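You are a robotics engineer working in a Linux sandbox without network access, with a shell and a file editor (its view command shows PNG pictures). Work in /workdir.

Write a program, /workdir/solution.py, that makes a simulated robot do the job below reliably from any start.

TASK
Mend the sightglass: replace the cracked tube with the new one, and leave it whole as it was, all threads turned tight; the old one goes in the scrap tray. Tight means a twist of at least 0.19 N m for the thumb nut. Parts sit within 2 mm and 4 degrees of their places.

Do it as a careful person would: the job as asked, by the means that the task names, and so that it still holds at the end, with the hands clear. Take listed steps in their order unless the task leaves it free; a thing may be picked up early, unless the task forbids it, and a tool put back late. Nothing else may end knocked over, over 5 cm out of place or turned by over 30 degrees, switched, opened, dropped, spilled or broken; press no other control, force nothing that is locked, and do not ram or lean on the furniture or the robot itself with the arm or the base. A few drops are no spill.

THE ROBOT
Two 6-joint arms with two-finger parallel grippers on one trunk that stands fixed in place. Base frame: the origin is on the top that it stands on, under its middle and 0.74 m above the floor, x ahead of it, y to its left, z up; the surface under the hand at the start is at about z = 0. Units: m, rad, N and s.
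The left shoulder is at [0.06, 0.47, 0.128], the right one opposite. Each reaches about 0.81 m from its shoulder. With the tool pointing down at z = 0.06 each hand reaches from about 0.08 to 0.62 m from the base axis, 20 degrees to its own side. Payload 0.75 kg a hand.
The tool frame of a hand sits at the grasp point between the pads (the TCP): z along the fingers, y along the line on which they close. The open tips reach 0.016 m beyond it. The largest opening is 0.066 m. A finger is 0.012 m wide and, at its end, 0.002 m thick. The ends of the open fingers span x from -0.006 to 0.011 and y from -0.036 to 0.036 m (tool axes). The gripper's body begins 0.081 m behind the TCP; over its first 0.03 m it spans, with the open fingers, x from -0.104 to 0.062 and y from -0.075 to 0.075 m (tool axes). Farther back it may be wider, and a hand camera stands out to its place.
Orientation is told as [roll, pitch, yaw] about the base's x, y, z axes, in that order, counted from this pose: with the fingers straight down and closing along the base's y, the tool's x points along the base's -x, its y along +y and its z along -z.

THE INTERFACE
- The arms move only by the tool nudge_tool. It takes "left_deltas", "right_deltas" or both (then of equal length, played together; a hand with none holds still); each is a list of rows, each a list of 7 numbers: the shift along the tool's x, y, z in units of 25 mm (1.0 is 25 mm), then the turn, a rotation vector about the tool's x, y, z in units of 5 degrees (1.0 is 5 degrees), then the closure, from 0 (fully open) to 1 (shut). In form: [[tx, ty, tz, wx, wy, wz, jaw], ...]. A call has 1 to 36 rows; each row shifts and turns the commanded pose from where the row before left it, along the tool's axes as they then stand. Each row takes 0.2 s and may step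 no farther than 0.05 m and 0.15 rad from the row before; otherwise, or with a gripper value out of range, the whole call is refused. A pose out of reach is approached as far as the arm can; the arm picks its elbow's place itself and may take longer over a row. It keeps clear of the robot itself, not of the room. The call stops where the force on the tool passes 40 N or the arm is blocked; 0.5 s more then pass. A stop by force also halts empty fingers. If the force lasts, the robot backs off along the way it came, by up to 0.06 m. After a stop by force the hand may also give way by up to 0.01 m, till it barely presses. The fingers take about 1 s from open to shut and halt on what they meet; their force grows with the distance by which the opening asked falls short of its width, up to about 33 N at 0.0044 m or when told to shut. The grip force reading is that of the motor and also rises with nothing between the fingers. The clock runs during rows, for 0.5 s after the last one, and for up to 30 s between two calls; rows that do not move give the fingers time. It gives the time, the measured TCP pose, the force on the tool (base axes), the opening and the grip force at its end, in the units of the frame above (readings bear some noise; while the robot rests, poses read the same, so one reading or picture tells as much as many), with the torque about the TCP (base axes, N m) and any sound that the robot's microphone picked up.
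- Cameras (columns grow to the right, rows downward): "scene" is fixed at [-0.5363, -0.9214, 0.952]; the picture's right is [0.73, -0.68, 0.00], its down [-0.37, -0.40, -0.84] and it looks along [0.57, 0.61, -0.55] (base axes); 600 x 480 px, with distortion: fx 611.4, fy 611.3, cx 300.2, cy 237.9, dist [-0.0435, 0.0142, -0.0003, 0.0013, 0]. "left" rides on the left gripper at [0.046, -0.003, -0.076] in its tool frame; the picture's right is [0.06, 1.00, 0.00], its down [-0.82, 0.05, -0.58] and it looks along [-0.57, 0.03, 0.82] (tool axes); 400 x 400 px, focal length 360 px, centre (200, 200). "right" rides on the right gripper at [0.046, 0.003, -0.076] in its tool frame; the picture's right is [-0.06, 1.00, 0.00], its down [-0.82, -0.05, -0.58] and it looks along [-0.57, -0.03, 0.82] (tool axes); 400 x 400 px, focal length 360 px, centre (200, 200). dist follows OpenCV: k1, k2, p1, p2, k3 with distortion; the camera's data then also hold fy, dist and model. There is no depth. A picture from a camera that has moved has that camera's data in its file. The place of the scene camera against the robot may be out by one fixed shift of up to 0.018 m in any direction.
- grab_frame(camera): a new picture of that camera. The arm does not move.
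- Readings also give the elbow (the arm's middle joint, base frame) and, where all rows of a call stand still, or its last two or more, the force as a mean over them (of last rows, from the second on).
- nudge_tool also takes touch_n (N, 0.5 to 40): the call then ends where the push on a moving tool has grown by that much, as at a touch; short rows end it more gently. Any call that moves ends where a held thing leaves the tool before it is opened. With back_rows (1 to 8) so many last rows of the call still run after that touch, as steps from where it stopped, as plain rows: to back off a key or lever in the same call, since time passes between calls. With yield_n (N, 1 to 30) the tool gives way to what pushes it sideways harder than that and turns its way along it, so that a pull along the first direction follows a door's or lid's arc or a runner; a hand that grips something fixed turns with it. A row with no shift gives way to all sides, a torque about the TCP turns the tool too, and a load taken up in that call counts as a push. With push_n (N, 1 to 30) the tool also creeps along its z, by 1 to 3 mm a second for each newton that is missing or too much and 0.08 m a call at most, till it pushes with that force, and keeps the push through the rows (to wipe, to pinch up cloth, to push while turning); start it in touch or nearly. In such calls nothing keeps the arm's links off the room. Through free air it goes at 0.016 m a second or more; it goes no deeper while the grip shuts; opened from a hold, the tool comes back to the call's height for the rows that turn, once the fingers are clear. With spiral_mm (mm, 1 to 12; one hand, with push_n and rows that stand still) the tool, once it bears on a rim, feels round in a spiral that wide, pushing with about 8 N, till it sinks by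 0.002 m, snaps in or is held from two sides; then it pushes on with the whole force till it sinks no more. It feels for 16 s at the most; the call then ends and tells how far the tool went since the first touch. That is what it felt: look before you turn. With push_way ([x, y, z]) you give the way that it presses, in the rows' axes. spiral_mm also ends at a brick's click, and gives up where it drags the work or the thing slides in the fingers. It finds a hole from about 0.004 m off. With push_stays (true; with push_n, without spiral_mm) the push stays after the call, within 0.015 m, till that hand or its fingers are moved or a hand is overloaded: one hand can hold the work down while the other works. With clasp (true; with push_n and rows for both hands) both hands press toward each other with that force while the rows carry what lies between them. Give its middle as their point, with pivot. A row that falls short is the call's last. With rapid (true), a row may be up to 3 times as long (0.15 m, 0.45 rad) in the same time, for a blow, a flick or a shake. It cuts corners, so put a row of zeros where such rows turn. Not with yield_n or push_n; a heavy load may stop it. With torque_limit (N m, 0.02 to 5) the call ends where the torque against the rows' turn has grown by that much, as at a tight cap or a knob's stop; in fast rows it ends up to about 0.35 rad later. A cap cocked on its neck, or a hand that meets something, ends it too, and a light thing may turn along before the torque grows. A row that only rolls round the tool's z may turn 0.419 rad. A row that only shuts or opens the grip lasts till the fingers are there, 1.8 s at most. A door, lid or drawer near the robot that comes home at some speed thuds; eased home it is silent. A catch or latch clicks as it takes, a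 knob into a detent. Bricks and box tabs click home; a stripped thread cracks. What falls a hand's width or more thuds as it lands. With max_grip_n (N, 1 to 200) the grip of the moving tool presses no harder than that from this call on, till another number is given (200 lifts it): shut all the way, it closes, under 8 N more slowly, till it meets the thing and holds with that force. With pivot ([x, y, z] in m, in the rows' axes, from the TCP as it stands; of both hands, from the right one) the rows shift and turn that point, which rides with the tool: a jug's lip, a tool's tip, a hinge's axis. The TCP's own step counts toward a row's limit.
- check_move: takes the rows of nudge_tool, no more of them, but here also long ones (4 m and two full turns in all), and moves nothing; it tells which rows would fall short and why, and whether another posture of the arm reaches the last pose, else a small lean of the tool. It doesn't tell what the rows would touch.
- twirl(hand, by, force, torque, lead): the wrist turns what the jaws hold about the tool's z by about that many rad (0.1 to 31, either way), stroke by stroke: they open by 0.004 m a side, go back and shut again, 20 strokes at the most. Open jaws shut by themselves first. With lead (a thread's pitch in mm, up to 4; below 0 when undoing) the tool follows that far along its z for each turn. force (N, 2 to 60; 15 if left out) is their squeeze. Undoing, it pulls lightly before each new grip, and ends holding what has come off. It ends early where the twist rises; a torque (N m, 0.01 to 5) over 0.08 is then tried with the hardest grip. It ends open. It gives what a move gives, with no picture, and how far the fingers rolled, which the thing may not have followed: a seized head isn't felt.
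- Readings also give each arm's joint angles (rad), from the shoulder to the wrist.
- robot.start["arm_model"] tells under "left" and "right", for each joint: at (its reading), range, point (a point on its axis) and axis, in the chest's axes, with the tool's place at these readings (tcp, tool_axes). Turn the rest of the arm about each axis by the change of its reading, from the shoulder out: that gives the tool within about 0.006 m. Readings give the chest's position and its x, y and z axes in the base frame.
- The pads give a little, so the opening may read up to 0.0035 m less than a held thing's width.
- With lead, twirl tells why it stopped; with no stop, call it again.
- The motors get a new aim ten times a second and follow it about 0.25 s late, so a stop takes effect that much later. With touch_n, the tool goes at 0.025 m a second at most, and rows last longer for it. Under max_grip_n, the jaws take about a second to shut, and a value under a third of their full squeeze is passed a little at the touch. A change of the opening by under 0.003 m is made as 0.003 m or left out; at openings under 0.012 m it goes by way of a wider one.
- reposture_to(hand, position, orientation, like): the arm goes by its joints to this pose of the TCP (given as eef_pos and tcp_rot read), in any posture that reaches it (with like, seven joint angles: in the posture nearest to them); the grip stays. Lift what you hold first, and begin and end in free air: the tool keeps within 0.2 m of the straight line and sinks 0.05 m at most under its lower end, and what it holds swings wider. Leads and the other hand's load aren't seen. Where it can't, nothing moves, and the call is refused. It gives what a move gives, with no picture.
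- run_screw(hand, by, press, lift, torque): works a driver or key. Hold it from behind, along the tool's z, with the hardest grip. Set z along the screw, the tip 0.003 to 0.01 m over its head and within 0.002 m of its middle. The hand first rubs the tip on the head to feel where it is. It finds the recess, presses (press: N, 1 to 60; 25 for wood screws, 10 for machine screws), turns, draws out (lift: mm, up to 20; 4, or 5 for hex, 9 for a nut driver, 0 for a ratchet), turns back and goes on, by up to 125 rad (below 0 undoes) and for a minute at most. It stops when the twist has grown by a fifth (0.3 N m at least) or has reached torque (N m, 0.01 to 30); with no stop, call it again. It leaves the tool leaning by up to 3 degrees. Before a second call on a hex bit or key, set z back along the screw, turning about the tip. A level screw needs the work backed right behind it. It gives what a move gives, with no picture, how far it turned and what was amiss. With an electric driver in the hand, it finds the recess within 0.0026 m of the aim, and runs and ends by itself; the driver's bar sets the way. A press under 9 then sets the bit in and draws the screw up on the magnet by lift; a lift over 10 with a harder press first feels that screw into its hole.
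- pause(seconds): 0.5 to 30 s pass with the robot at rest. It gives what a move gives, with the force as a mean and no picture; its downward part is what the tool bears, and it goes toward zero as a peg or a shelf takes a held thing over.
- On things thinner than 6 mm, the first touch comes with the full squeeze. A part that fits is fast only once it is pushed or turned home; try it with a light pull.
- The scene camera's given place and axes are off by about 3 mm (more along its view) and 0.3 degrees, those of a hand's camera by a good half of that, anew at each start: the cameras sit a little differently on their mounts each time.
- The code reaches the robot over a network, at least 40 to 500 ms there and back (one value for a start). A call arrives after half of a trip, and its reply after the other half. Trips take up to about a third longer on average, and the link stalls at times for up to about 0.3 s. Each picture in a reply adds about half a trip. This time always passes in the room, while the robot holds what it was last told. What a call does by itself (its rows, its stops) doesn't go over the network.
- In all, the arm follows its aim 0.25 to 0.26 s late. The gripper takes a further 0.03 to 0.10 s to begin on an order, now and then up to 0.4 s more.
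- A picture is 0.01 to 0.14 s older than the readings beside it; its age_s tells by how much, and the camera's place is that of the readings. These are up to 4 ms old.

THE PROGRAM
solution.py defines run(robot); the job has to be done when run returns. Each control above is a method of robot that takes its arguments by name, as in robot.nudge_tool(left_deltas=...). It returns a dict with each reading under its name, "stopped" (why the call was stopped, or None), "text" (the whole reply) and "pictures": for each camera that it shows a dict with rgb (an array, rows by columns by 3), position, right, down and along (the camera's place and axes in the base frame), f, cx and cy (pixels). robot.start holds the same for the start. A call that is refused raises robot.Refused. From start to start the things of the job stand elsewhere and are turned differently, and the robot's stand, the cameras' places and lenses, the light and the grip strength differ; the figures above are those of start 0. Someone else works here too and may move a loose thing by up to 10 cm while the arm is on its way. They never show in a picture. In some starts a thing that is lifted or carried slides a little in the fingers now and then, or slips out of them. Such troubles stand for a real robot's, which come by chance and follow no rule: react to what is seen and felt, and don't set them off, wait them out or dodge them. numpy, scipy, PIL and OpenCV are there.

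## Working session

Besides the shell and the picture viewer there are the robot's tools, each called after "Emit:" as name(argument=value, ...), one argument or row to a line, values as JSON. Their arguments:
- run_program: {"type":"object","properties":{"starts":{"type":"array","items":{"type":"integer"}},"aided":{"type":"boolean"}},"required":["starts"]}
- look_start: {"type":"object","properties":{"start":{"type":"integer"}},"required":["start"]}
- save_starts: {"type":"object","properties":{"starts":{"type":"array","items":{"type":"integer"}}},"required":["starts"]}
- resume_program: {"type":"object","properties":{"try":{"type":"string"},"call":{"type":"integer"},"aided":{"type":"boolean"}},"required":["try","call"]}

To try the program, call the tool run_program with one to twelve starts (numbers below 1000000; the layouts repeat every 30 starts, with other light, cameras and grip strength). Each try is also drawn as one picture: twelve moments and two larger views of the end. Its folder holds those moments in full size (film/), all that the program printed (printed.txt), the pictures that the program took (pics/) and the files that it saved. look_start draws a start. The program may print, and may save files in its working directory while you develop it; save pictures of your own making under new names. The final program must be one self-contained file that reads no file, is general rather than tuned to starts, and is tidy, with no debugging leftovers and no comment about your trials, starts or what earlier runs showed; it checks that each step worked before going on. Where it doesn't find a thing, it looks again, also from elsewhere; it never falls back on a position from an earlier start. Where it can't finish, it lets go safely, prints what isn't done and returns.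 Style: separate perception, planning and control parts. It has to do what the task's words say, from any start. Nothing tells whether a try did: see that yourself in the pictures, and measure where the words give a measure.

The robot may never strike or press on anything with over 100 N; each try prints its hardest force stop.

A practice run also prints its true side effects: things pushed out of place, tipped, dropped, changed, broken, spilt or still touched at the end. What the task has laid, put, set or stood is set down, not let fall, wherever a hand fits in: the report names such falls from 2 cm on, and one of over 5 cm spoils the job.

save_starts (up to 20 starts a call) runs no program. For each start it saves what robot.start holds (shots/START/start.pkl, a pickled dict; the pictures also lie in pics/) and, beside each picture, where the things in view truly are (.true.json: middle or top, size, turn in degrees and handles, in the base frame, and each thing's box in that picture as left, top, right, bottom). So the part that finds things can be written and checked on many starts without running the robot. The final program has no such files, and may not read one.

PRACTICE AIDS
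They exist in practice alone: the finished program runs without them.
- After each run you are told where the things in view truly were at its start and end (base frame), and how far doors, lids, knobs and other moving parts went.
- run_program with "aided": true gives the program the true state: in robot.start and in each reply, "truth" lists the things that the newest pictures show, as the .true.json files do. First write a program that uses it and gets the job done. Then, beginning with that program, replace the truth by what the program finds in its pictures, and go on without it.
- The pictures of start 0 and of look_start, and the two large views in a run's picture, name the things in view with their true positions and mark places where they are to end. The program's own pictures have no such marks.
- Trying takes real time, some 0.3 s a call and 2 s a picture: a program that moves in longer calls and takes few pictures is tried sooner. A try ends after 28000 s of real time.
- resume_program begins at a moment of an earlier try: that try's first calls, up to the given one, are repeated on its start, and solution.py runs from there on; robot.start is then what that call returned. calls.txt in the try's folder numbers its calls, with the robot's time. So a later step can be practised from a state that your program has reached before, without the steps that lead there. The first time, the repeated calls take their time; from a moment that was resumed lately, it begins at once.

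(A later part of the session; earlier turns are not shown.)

```bash
cd /workdir; cat src/30_perception.py
```

```text
# --------------------------------------------------------------------------------------
# Perception: fitting shapes to the edges in pictures
# --------------------------------------------------------------------------------------

def camera_pose(picture):
    axes = np.array([picture["right"], picture["down"], picture["along"]]).T
    return pose(picture["position"], orthonormal(axes))


class View:
    """A picture with its camera's pose. With a spread, a fit may correct that pose."""

    def __init__(self, picture, T=None, spread=None):
        self.rgb = np.asarray(picture["rgb"])
        self.T = camera_pose(picture) if T is None else T
        self.spread = spread
        self.information = None
        self.focal = np.array([picture["f"], picture.get("fy", picture["f"])])
        self.centre = np.array([picture["cx"], picture["cy"]]) - 0.5
        if "dist" in picture:
            K = np.eye(3)
            K[:2, :2], K[:2, 2] = np.diag(self.focal), self.centre
            self.rgb = cv2.undistort(self.rgb, K, np.asarray(picture["dist"], float))
        self.tone = cv2.GaussianBlur(16 * np.sqrt(self.rgb.astype(np.float32) + 4), (0, 0), 0.8)
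        self.gx = cv2.Sobel(self.tone, cv2.CV_32F, 1, 0, scale=1 / 8)
        self.gy = cv2.Sobel(self.tone, cv2.CV_32F, 0, 1, scale=1 / 8)
        self.clear = np.zeros(self.rgb.shape[:2], np.uint8)
        self.clear[3:-3, 3:-3] = 1

    def local(self, points):
        return (np.asarray(points) - self.T[:3, 3]) @ self.T[:3, :3]

    def project(self, points):
        X = self.local(points)
        return X[..., :2] / np.maximum(X[..., 2:], 1e-3) * self.focal + self.centre

    def rays(self, pixels):
        flat = (np.asarray(pixels) - self.centre) / self.focal
        return np.concatenate([flat, np.ones_like(flat[..., :1])], -1) @ self.T[:3, :3].T

    def on_plane(self, pixels, z):
        ray = self.rays(pixels)
        return self.T[:3, 3] + ray * (z - self.T[2, 3]) / np.minimum(ray[..., 2:], -1e-3)

    def shows(self, points):
        """Which points fall on the part of the picture that the fingers leave free."""
        size = np.array(self.clear.shape[::-1])
        x, y = np.moveaxis(np.clip(np.round(self.project(points)), 0, size - 1).astype(int), -1, 0)
        return (self.clear[y, x] > 0) & (self.local(points)[..., 2] > 0.02)

    def mask_fingers(self, tool, opening):
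        height = self.clear.shape[0]
        covered = np.zeros_like(self.clear)
        for side, outline in zip((-1, 1), finger_outlines(opening)):
            u = self.project(apply(tool, outline))
            outer, lower = u[0] + 3 * (u[0] - u[1]), u[4] + 2 * (u[4] - u[3])
            corner = (outer[0] + side * height, 3 * height)
            cv2.fillPoly(covered, [np.round([outer, *u, lower, corner]).astype(np.int32)], 1)
        self.clear[cv2.dilate(covered, np.ones((7, 7), np.uint8)) > 0] = 0

    def edge_candidates(self, pixels, normals, contrast, reach):
        """Offsets and strengths of the edges that cross each normal within reach pixels."""
        t = np.arange(-reach, reach + 0.01, 0.5)
        tangents = np.c_[-normals[:, 1], normals[:, 0]]
        across = along = 0
        for k in (-1.5, 0, 1.5):
            at = pixels[:, None] + normals[:, None] * t[:, None] + k * tangents[:, None]
            at = at.astype(np.float32)
            gx, gy = (cv2.remap(g, at[..., 0], at[..., 1], cv2.INTER_LINEAR) / 3
                      for g in (self.gx, self.gy))
            across = across + gx * normals[:, None, :1] + gy * normals[:, None, 1:]
            along = along + gx * tangents[:, None, :1] + gy * tangents[:, None, 1:]
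        strength = np.sqrt((across ** 2).mean(2))
        fitting = np.sqrt((along ** 2).mean(2)) < 0.5 * strength + 0.3
        fitting &= across.mean(2) * contrast[:, None] >= 0
        a, b, c = strength[:, :-2], strength[:, 1:-1], strength[:, 2:]
        peak = (b > a) & (b >= c) & (b > 0.5) & fitting[:, 1:-1]
        offset = t[1:-1] + 0.25 * (a - c) / np.minimum(a - 2 * b + c, -1e-6)
        return np.where(peak, offset, 0), np.where(peak, b ** 2 / (b ** 2 + 4), 0)


class Outline:
    """The edge points of one body that a view should show."""

    def __init__(self, view, body, others=(), spacing=5.0):
        eye = view.T[:3, 3]
        distance = np.linalg.norm(body.T[:3, 3] - eye)
        step = np.clip(spacing * distance / view.focal[0], 0.8 * MM, 8 * MM)
        own, tangents, outward, contrast = body.shape.edges(apply(inverse(body.T), eye), step)
        points = apply(body.T, own)
        keep = view.shows(points)
        for other in {body, *others}:
            back = inverse(other.T)
            keep &= ~other.shape.hides(apply(back, points), apply(back, eye))
        self.view, self.body = view, body
        self.own, self.contrast, points = own[keep], contrast[keep], points[keep]
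        self.pixels = view.project(points)
        t, o = (view.project(points + 1e-4 * v[keep] @ body.T[:3, :3].T) - self.pixels
                for v in (tangents, outward))
        normals = np.c_[t[:, 1], -t[:, 0]] / (np.linalg.norm(t, axis=1)[:, None] + 1e-12)
        self.normals = normals * np.where((normals * o).sum(1) < 0, -1, 1)[:, None]
        self.offsets = self.strengths = None

    def search(self, reach):
        self.offsets, self.strengths = self.view.edge_candidates(
            self.pixels, self.normals, self.contrast, reach)

    def match(self, sigma):
        """Each point's distance to its edge, the trust in that, and its pixels per metre."""
        view, points = self.view, apply(self.body.T, self.own)
        moved = ((view.project(points) - self.pixels) * self.normals).sum(1)
        miss = self.offsets - moved[:, None]
        weight = self.strengths * np.exp(-0.5 * (miss / sigma) ** 2)
        if sigma < 2.5:
            weight = weight * (weight == weight.max(1, keepdims=True))
        total = weight.sum(1)
        X, n = view.local(points), self.normals * view.focal
        depth = np.maximum(X[:, 2:], 1e-3)
        slope = np.c_[n, -(n * X[:, :2] / depth).sum(1)] / depth @ view.T[:3, :3].T
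        return (weight * miss).sum(1) / (total + 1e-9), total / (total + 0.15), slope, points


def fit(views, bodies, blur=4.0, anchors=None):
    """Move all views and bodies that have a spread until the edges agree.

    blur is how many pixels the first guess may be off by; anchors are the poses that the
    spreads refer to, where these differ from the first guess.
    """
    free = [item for item in [*views, *bodies] if item.spread is not None]
    anchors = {**{item: item.T for item in free}, **(anchors or {})}
    columns = {item: slice(6 * k, 6 * k + 6) for k, item in enumerate(free)}
    prior = np.concatenate([np.zeros(0)] + [item.spread ** -2.0 for item in free])
    stages = [s for s in (12.0, 8.0, 5.0, 3.0, 2.0, 1.4) if s <= blur] + [1.0, 1.0]
    for sigma in stages:
        outlines = [Outline(view, body, bodies) for view in views for body in bodies]
        outlines = [outline for outline in outlines if len(outline.own)]
        for outline in outlines:
            outline.search(int(3 * sigma) + 2)
        for _ in range(4):
            H, g = np.zeros((len(prior), len(prior))), np.zeros(len(prior))
            trusts = {body: [np.zeros(0)] for body in bodies}
            for outline in outlines:
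                miss, trust, slope, points = outline.match(sigma)
                trusts[outline.body].append(trust)
                J = np.zeros((len(miss), len(prior)))
                for item, sign in ((outline.view, -1), (outline.body, 1)):
                    if item in columns:
                        lever = np.cross(points - item.T[:3, 3], slope)
                        J[:, columns[item]] = sign * np.c_[slope, lever]
                weight = trust / (4 * sigma ** 2)
                H += J.T @ (J * weight[:, None])
                g += J.T @ (weight * miss)
            if not free:
                break
            strayed = np.concatenate([gap(anchors[item], item.T) for item in free])
            step = np.linalg.solve(H + np.diag(prior), g - prior * strayed)
            for item in free:
                item.T = displaced(item.T, step[columns[item]])
                item.information = H[columns[item], columns[item]]
    for body in bodies:
        trust = np.concatenate(trusts[body])
        body.points, body.support = len(trust), trust.sum() / max(len(trust), 1)


def support(bodies):
    return sum(b.support * b.points for b in bodies) / max(1, sum(b.points for b in bodies))


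class EdgeMap:
    """Edge strength of a view by direction, blurred, for scoring many guesses quickly."""

    BINS = 24

    def __init__(self, view, blur=1.5):
        power = (view.gx ** 2 + view.gy ** 2).mean(2)
        angle = np.arctan2(view.gy.mean(2), view.gx.mean(2))
        strength = power / (power + 9) * view.clear
        maps = []
        for k in range(self.BINS):
            m = strength * np.maximum(0, np.cos(angle - 2 * np.pi * k / self.BINS)) ** 8
            m = cv2.GaussianBlur(cv2.dilate(m.astype(np.float32), None), (0, 0), blur)
            maps.append(m - cv2.GaussianBlur(m, (0, 0), 8 * blur))
        self.maps = np.concatenate([maps, np.maximum(maps, np.roll(maps, self.BINS // 2, 0))])

    def layers(self, normals, contrast, roll=0.0):
        angle = np.arctan2(normals[:, 1], normals[:, 0]) + roll + np.pi * (contrast < 0)
        layer = np.round(angle / (2 * np.pi) * self.BINS).astype(int) % self.BINS
        return layer + self.BINS * (contrast == 0)

    def best_shift(self, pixels, layers, reach):
        """The shift of all pixels, up to reach, that puts most of them on their edges."""
        height, width = self.maps.shape[1:]
        total = np.zeros((2 * reach + 1, 2 * reach + 1), np.float32)
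        for (x, y), layer in zip(np.round(pixels).astype(int) - reach, layers):
            x0, y0 = max(x, 0), max(y, 0)
            x1, y1 = min(x + 2 * reach + 1, width), min(y + 2 * reach + 1, height)
            if x1 > x0 and y1 > y0:
                total[y0 - y:y1 - y, x0 - x:x1 - x] += self.maps[layer, y0:y1, x0:x1]
        row, column = np.unravel_index(total.argmax(), total.shape)
        return total[row, column] / max(len(pixels), 1), np.array([column, row]) - reach


def align_roughly(view, bodies, item, reach, scales=(1.0,), rolls=(0.0,)):
    """Slide the bodies' outline over the picture and move item, a view or body, to match."""
    shown = bodies if item is view else [item]
    outlines = [Outline(view, body, bodies, spacing=8.0) for body in shown]
    pixels, normals, contrast = (np.concatenate([getattr(o, name) for o in outlines])
                                 for name in ("pixels", "normals", "contrast"))
    if len(pixels) < 10:
        return
    edges, middle, found = EdgeMap(view), pixels.mean(0), []
    for scale in scales:
        for roll in rolls:
            warped = (pixels - middle) @ (scale * rot((0, 0, roll))[:2, :2]).T + middle
            score, shift = edges.best_shift(warped, edges.layers(normals, contrast, roll), reach)
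            found.append((score, warped + shift))
    target = max(found, key=lambda f: f[0])[1]
    anchor = item.T

    def misses(step):
        item.T = displaced(anchor, step * item.spread)
        seen = np.concatenate([view.project(apply(o.body.T, o.own)) for o in outlines])
        return np.r_[(seen - target).ravel() / np.sqrt(len(target)), step]

    misses(least_squares(misses, np.zeros(6))[0])


def least_squares(misses, x, rounds=5):
    """Gauss-Newton on parameters of about unit size; gives the solution and its covariance."""
    for _ in range(rounds):
        r = misses(x)
        J = np.array([misses(x + 1e-3 * e) - r for e in np.eye(len(x))]).T / 1e-3
        covariance = np.linalg.inv(J.T @ J)
        x = x - covariance @ J.T @ r
    return x, covariance
```

```bash
cd /workdir; cat src/50_arm.py
```

```text
# --------------------------------------------------------------------------------------
# Control: the arm's kinematics, its calibration and friction-aware motion
# --------------------------------------------------------------------------------------

class Unfinished(Exception):
    """A step that could not be done."""


class Chain:
    """Nominal kinematics of one arm, from the robot's own description."""

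    def __init__(self, model, chest):
        self.used = [k for k, axis in enumerate(model["axis"]) if np.linalg.norm(axis) > 0.5]
        axes = np.array(model["axis"])[self.used]
        self.axes = axes / np.linalg.norm(axes, axis=1)[:, None]
        self.points = np.array(model["point"])[self.used] + chest
        self.home = np.array(model["at"])[self.used]
        self.low, self.high = np.array(model["range"])[self.used].T
        self.tool = pose(np.add(model["tcp"], chest), orthonormal(model["tool_axes"]).T)
        self.shoulder = self.points[1]

    def frames(self, q):
        T, axes, points = np.eye(4), [], []
        for axis, point, angle in zip(self.axes, self.points, q - self.home):
            axes.append(T[:3, :3] @ axis)
            points.append(apply(T, point))
            R = rot(axis * angle)
            T = T @ pose(point - R @ point, R)
        return T @ self.tool, np.array(axes), np.array(points)

    def forward(self, q):
        return self.frames(q)[0]

    def solve(self, goal, q, forward=None):
        """Joint angles near q that put the tool at goal, or None."""
        for _ in range(40):
            T, axes, points = self.frames(q)
            miss = gap(forward(q) if forward else T, goal)
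            if np.abs(miss).max() < 1e-5:
                return q if np.all((q > self.low) & (q < self.high)) else None
            J = np.c_[np.cross(axes, T[:3, 3] - points), axes].T
            step = J.T @ np.linalg.solve(J @ J.T + 1e-6 * np.eye(6), miss)
            q = q + step * min(1.0, 0.4 / np.abs(step).max())
        return None


class Calibration:
    """Where the camera truly is at given joint readings, learnt from views of the stand.

    The unknowns are an offset for each joint, the sag of shoulder and elbow under their
    load, the camera's seat on the hand, and the place of the stand.
    """

    PRIOR = np.r_[np.array([1.2, 0.8, 0.8, 2.5, 2.5, 3.5]) * DEG, 0.02, 0.02,
                  [1.0 * MM] * 3, [0.2 * DEG] * 3, 0.05, 0.05, 20 * DEG]
    SCATTER = spread(0.35 * MM, 0.1 * DEG)

    def __init__(self, chain, mount):
        self.chain, self.mount = chain, mount
        self.stand_guess = np.zeros(3)
        self.x = np.zeros(len(self.PRIOR))
        self.sightings = []

    def camera(self, q, x=None):
        v = (self.x if x is None else x) * self.PRIOR
        points = self.chain.frames(q)[2]
        levers = np.linalg.norm(points[4, :2] - points[1:3, :2], axis=1) - (0.37, 0.3)
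        offsets = v[:6] + np.r_[0, v[6:8] * levers, 0, 0, 0]
        return self.chain.forward(q + offsets) @ displaced(self.mount, v[8:14])

    def tool(self, q):
        return self.camera(q) @ inverse(self.mount)

    def stand(self, x=None):
        place = self.stand_guess + ((self.x if x is None else x) * self.PRIOR)[14:]
        return upright(place[0], place[1], 0, place[2])

    def add(self, q, view):
        """Take in a view whose pose was fitted to the stand."""
        stand = self.stand()
        turn = np.kron(np.eye(2), stand[:3, :3])
        covariance = np.linalg.inv(turn.T @ view.information @ turn + np.eye(6))
        weight = np.linalg.inv(np.linalg.cholesky(covariance + np.diag(self.SCATTER ** 2)))
        self.sightings.append((q, inverse(stand) @ view.T, weight))
        trust = np.ones(len(self.sightings))
        for _ in range(3):
            self.x = least_squares(lambda x: np.r_[x, (self.misses(x) * trust[:, None]).ravel()],
                                   self.x, rounds=1)[0]
            trust = (1 + (self.misses(self.x) ** 2).sum(1) / 20) ** -0.5

    def misses(self, x):
        back = inverse(self.stand(x))
        return np.array([weight @ gap(seen, back @ self.camera(q, x))
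                         for q, seen, weight in self.sightings])


class Hand:
    """One arm with its gripper and camera, commanded in true poses.

    A joint stands still until its aim leads it by the width of its friction band, so the
    aims that are sent lead each joint by that much in the way that it has to go.
    """

    BAND = np.array([3.0, 17.0, 8.0, 4.0, 5.5, 4.0]) * MM
    SAG = np.array([0.0, 8.0, 0.0, 0.0, 0.0, 0.0]) * MM
    STIFFNESS = np.array([80.0, 85.0, 130.0, 15.0, 35.0, 10.0])
    TORQUE_BIAS = np.array([0.0, 0.4, 0.15, 0.0, 0.0, 0.0])

    def __init__(self, robot, side):
        self.robot, self.side = robot, side
        start = robot.start
        self.chain = Chain(start["arm_model"][side], np.array(start["chest position"]))
        self.jaw = 0.0
        self.note(start)
        self.lead = np.zeros(6)
        picture = start["pictures"][side]
        self.given_mount = inverse(self.read_pose()) @ camera_pose(picture)
        self.calibration = Calibration(self.chain, self.given_mount)

    # ---- readings

    def note(self, reply):
        self.reply = reply
        q = np.array(self.reading("joint angles"))[self.chain.used]
        finer = self.chain.solve(self.read_pose(), q)
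        self.q = finer if finer is not None and np.abs(finer - q).max() < 0.02 else q
        return reply

    def reading(self, name):
        return self.reply[f"{self.side}_{name}"]

    def read_pose(self):
        R = Rotation.from_euler("xyz", self.reading("tcp_rot")).as_matrix()
        return pose(self.reading("eef_pos"), R @ FINGERS_DOWN)

    @property
    def T(self):
        return self.calibration.tool(self.q)

    @property
    def opening(self):
        return self.reading("width")

    def felt_lead(self):
        """How far each joint's aim leads it, judged by the motors' torque."""
        _, axes, points = self.chain.frames(self.q)
        force = self.reply.get(f"{self.side}_mean force", self.reading("contact_force"))
        torque = np.r_[np.cross(axes[:3], points[4] - points[:3]) @ force,
                       axes[3:] @ self.reading("ft_torque")]
        return (self.TORQUE_BIAS - torque) / self.STIFFNESS

    # ---- pictures

    def picture(self):
        return self.robot.grab_frame(camera=self.side)["pictures"][self.side]

    def view(self, picture=None, spread=None):
        view = View(picture or self.picture(), self.calibration.camera(self.q), spread)
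        view.mask_fingers(self.T, self.opening)
        return view

    def find_mount(self, picture):
        """Learn the camera's seat on the hand from the fingers in a picture."""
        view = View(picture, self.given_mount, spread(1.6 * MM, 0.17 * DEG))
        fingers = [Body(fingers_shape(self.opening), np.eye(4))]
        align_roughly(view, fingers, view, 30, scales=(0.94, 0.97, 1.0, 1.03, 1.06))
        fit([view], fingers, anchors={view: self.given_mount})
        self.calibration.mount = view.T
        return fingers[0].support

    # ---- motion

    def joints_for(self, goal, q=None):
        return self.chain.solve(goal, self.q if q is None else q, self.calibration.tool)

    def aim(self, q, lead):
        return self.chain.forward(q + lead - self.SAG)

    def rows(self, aims):
        rows = []
        for a, b in zip(aims, aims[1:]):
            step = inverse(a) @ b
            rows.append([*(step[:3, 3] / 0.025).tolist(),
                         *(rotvec(step[:3, :3]) / (5 * DEG)).tolist(), float(self.jaw)])
        return rows

    def send(self, rows, **options):
        return self.note(self.robot.nudge_tool(**{f"{self.side}_deltas": rows}, **options))

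    def follow(self, path, slack=0.0, **options):
        """Go through joint positions, one for each row."""
        q, lead = self.q, self.lead
        aims = [self.aim(q, lead)]
        for target in path:
            move = target - q
            lead = np.where(np.abs(move) > slack, np.sign(move) * self.BAND, lead - move)
            q = target
            aims.append(self.aim(q, lead))
        rows = self.rows(aims)
        for k in range(0, len(rows), 36):
            if self.send(rows[k:k + 36], **options)["stopped"]:
                self.lead = np.clip(self.felt_lead(), -self.BAND, self.BAND)
                return False
        self.lead = lead + q - self.q
        return True

    def line(self, goal, step, turn=0.11):
        start, q, path = self.T, self.q, []
        way = gap(start, goal)
        n = int(np.ceil(max(np.linalg.norm(way[:3]) / step, np.linalg.norm(way[3:]) / turn, 1)))
        for k in range(1, n + 1):
            q = self.joints_for(displaced(start, way * k / n), q)
            if q is None:
                raise Unfinished(f"the {self.side} hand cannot reach {np.round(goal[:3, 3], 3)}")
            path.append(q)
        return path

    def move(self, goal, step=0.025, **options):
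        self.lead = np.clip(self.lead, -self.BAND, self.BAND)
        return self.follow(self.line(goal, step), **options)

    def settle(self, goal, within=0.6 * MM, tries=6):
        """Correct the pose till the tool is at goal."""
        for _ in range(tries):
            miss = gap(self.T, goal)
            if np.linalg.norm(miss[:3] * (1, 1, 0.6)) < within and np.linalg.norm(miss[3:]) < 25 * within:
                return True
            self.move(goal, slack=0.6 * MM)
        return False

    def grip(self, opening, **options):
        self.jaw = float(np.clip(1 - opening / JAW_TRAVEL, 0, 1))
        self.send([[0, 0, 0, 0, 0, 0, self.jaw]] * 2, **options)
        return self.opening
```

```bash
cd /workdir; cat dev/devtools.py dev/expbase.py dev/exp2.py; cat shots/0/pics/*scene*.true.json 2>/dev/null | head -c 5000; ls shots/0 shots/0/*
```

```text
# ---------------- dev tools ----------------
import pickle, json, sys, os, time
np.set_printoptions(precision=2, suppress=True, linewidth=220)
class Log:
    def __init__(s,robot,replay=None):
        s._r=robot; s.start=robot.start; s.Refused=robot.Refused; s.n=0; s.t=0; s.old=[]
        if replay:
            L=readlog('/workdir/runs/'+replay[0]); s.start=L[0][2]; s.old=L[1:replay[1]+1]
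        s.truth=s.start.get('truth')
        s._f=open('log.pkl','wb'); s.note('start',{},s.start)
    def note(s,name,k,r):
        pickle.dump((name,k,r),s._f); s._f.flush()
    def __getattr__(s,name):
        def f(**k):
            if s.n<len(s.old):
                n0,k0,r=s.old[s.n]
                if n0!=name: raise RuntimeError('replay differs at %d: %s %s'%(s.n+1,n0,name))
            else:
                try: r=getattr(s._r,name)(**k)
                except s.Refused as e: r=dict(refused=str(e))
            s.n+=1; s.note(name,k,r)
            if 'refused' in r: raise s.Refused(r['refused'])
            s.truth=r.get('truth',s.truth); s.t=r.get('t',s.t); return r
        return f
def readlog(d):
    f=open(d+'/log.pkl','rb'); o=[]
    while True:
        try: o.append(pickle.load(f))
        except EOFError: return o
_out=None; _log=None
def say(*a):
    global _out
    if _out is None: _out=open('say.txt','w')
    print('[%s]'%(_log.n if _log else ''),*a,file=_out,flush=True)
def extra(r): return [l for l in r['text'].split('\n') if not l.startswith(('left_','right_','t:','chest','left joints','right joints'))]
def show(h,tag='',goal=None):
    r=h.reply; T=h.T
    say(tag,'t',r['t'],'p',T[:3,3]*1e3,'yaw %.1f tilt %.1f'%(heading(T)/DEG,tilt(T)/DEG),'' if goal is None else 'miss %s'%(gap(goal,T)*np.r_[[1e3]*3,[1/DEG]*3]),'w',h.opening,'g',h.reading('grasp_force'),'F',h.reading('contact_force'),'T',h.reading('ft_torque'),r['stopped'] or '',extra(r) or '')
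def truths(log,names=('nut','flange','seal','tube')):
    return '; '.join('%s %s y%s t%s'%(t['name'],t['centre'],t['yaw'],t['tilt']) for t in log.truth if any(n in t['name'] for n in names) and 'centre' in t)
def overlay(view,bodies,sc=1.5):
    im=cv2.resize(view.rgb,None,fx=sc,fy=sc,interpolation=cv2.INTER_CUBIC); im=(255*(im/255.)**0.7).astype(np.uint8)
    for b in bodies:
        o=Outline(view,b,bodies)
        if not len(o.own): continue
        o.search(5); w=o.match(1.0)[1]
        for u,k in zip(o.pixels,w): cv2.circle(im,tuple(np.round((u+.5)*sc-.5).astype(int).tolist()),1,(0,255,0) if k>.5 else (255,0,0),-1)
    return im
def save(ims,path,cols=3):
    h=max(i.shape[0] for i in ims);w=max(i.shape[1] for i in ims); W=np.zeros((h*((len(ims)+cols-1)//cols),w*min(cols,len(ims)),3),np.uint8)
    for k,i in enumerate(ims): W[k//cols*h:k//cols*h+i.shape[0],k%cols*w:k%cols*w+i.shape[1]]=i
    cv2.imwrite(path,W[...,::-1])

def assembly(S,nuts=(0,1,2),flange=True,tube=True):
    b=[Body(STAND,S)]
    if tube: b.append(Body(OLD_TUBE,raised(S,TUBE_SEAT)))
    if flange: b.append(Body(FLANGE,raised(S,FLANGE_SEAT)))
    return b+[Body(NUT,S@pose(ROD_PLACES[k]+(0,0,NUT_SEAT))) for k in nuts]
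def calibrate(h,c):
    cal=h.calibration; cal.stand_guess=np.array([c[0],c[1],0])
    say('mount',h.find_mount(h.robot.start['pictures']['left']),gap(h.given_mount,cal.mount)*1e3)
    for k,(yaw,z,back) in enumerate(((-0.6,.27,.04),(0.3,.25,.035),(-0.6,.22,.02),(-1.5,.27,.045),(-2.4,.24,.03),(-1.2,.215,0.015))):
        S=cal.stand(); h.move(pointing_down(S[:3,3]+(0,0,z)-back*direction(yaw),yaw))
        v=h.view(spread=spread(0.015,4*DEG) if k==0 else spread(0.004,1.5*DEG)); b=assembly(S); T0=v.T
        align_roughly(v,b,v,70 if k==0 else 20,(0.92,0.96,1,1.04,1.08) if k==0 else (1,),(-.08,-.04,0,.04,.08) if k==0 else (0,))
        fit([v],b,5.0,{v:T0}); cal.add(h.q,v); say('cal',support(b),gap(T0,v.T)*1e3,gap(cal.camera(h.q),cal.stand()@inverse(S)@v.T)*1e3)
    say('cal',cal.x*cal.PRIOR*1e3)
def roll_rows(h,by):
    n=int(np.ceil(abs(by)/0.415)); return [[0,0,0,0,0,float(-by/n/(5*DEG)),h.jaw]]*n
def still(h,n=1): return [[0,0,0,0,0,0,h.jaw]]*n
def relax(h):
    h.send(h.rows([h.aim(h.q,np.clip(h.lead,-h.BAND,h.BAND)),h.aim(h.q,0*h.lead)])); h.lead=0*h.lead
def run(robot):
    global _log
    robot=_log=Log(robot); t0=time.time()
    say(os.listdir('/workdir'))
    h=Hand(robot,'left')
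    calibrate(h,[t for t in robot.truth if t['name']=='top flange'][0]['centre'])
    S=h.calibration.stand()
    n=apply(S,ROD_PLACES[1])
    h.grip(0.036)
    G=pointing_down(n+(0,0,0.1885),-1.05)
    h.move(raised(G,0.02)); 
    G=G@pose(axes=rot((0,0,h.q[5]+2.85)))
    h.send(roll_rows(h,-2.85-h.q[5])); show(h,'rolled'); say(h.q)
    r=robot.check_move(left_deltas=roll_rows(h,5.7)); say(r)
    h.settle(raised(G,0.02)); h.move(G,step=0.005); h.settle(G); relax(h); show(h,'down',G)
    for i in range(25):
        h.jaw=1.; h.send(still(h)+roll_rows(h,5.7)+still(h)); show(h,'turned',G)
        T0=h.T; h.lead=np.clip(h.felt_lead(),-h.BAND,h.BAND); h.move(raised(T0,0.006)); show(h,'pull',T0)
        if h.T[2,3]-T0[2,3]>0.003: break
        h.send(h.rows([h.aim(h.q,h.lead),h.aim(h.q,0*h.lead)])); h.lead=0*h.lead
        h.jaw=1-0.036/0.066; h.send(still(h)+roll_rows(h,-5.7)); G=raised(G,0.0009); show(h,'back',G)
        if np.linalg.norm(gap(h.T,G)[:3])>0.001: h.settle(G,0.001); relax(h)
        say(truths(robot,['nut']),time.time()-t0)
    h.picture(); h.move(raised(h.T,0.02)); h.picture(); show(h,'up'); say(truths(robot,['nut']))
{"time_s": 0.0, "things": [{"name": "rubber seal", "centre": [0.22, 0.11, 0.063], "size": [0.05, 0.05, 0.011], "yaw": -90.0, "tilt": 0, "foot_top_z": [0.058, 0.069], "box": [229, 257, 250, 268]}, {"name": "new tube", "centre": [0.271, 0.253, 0.038], "size": [0.044, 0.044, 0.076], "yaw": 127.0, "tilt": 0, "foot_top_z": [0.0, 0.076], "box": [214, 225, 230, 255]}, {"name": "top flange", "centre": [0.22, 0.11, 0.152], "size": [0.104, 0.104, 0.033], "yaw": -90.0, "tilt": 0, "foot_top_z": [0.136, 0.169], "box": [216, 221, 261, 248]}, {"name": "thumb nut", "centre": [0.264, 0.11, 0.164], "size": [0.026, 0.026, 0.036], "yaw": -90.0, "tilt": 0, "foot_top_z":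 [0.146, 0.182], "box": [246, 212, 257, 230]}, {"name": "thumb nut", "centre": [0.198, 0.148, 0.164], "size": [0.026, 0.026, 0.036], "yaw": -90.0, "tilt": 0, "foot_top_z": [0.146, 0.182], "box": [216, 216, 226, 233]}, {"name": "thumb nut", "centre": [0.198, 0.072, 0.164], "size": [0.026, 0.026, 0.036], "yaw": -90.0, "tilt": 0, "foot_top_z": [0.146, 0.182], "box": [234, 228, 246, 245]}, {"name": "cracked tube", "centre": [0.22, 0.11, 0.099], "size": [0.044, 0.044, 0.076], "yaw": -90.0, "tilt": 0, "foot_top_z": [0.061, 0.137], "box": [230, 247, 248, 265]}, {"name": "scrap tray", "top": [0.143, -0.185, 0.004], "size": [0.144, 0.114], "yaw": -78.0}, {"name": "leaflet", "centre": [0.513, 0.299, 0.133], "size": [0.42, 0.193, 0.265], "yaw": -92.0, "tilt": 0, "foot_top_z": [0.0, 0.265], "box": [214, 108, 350, 255]}]}shots/0/start.pkl

shots/0:
pics
start.pkl

shots/0/pics:
000_left.json
000_left.png
000_left.true.json
000_right.json
000_right.png
000_right.true.json
000_scene.json
000_scene.png
000_scene.true.json
```

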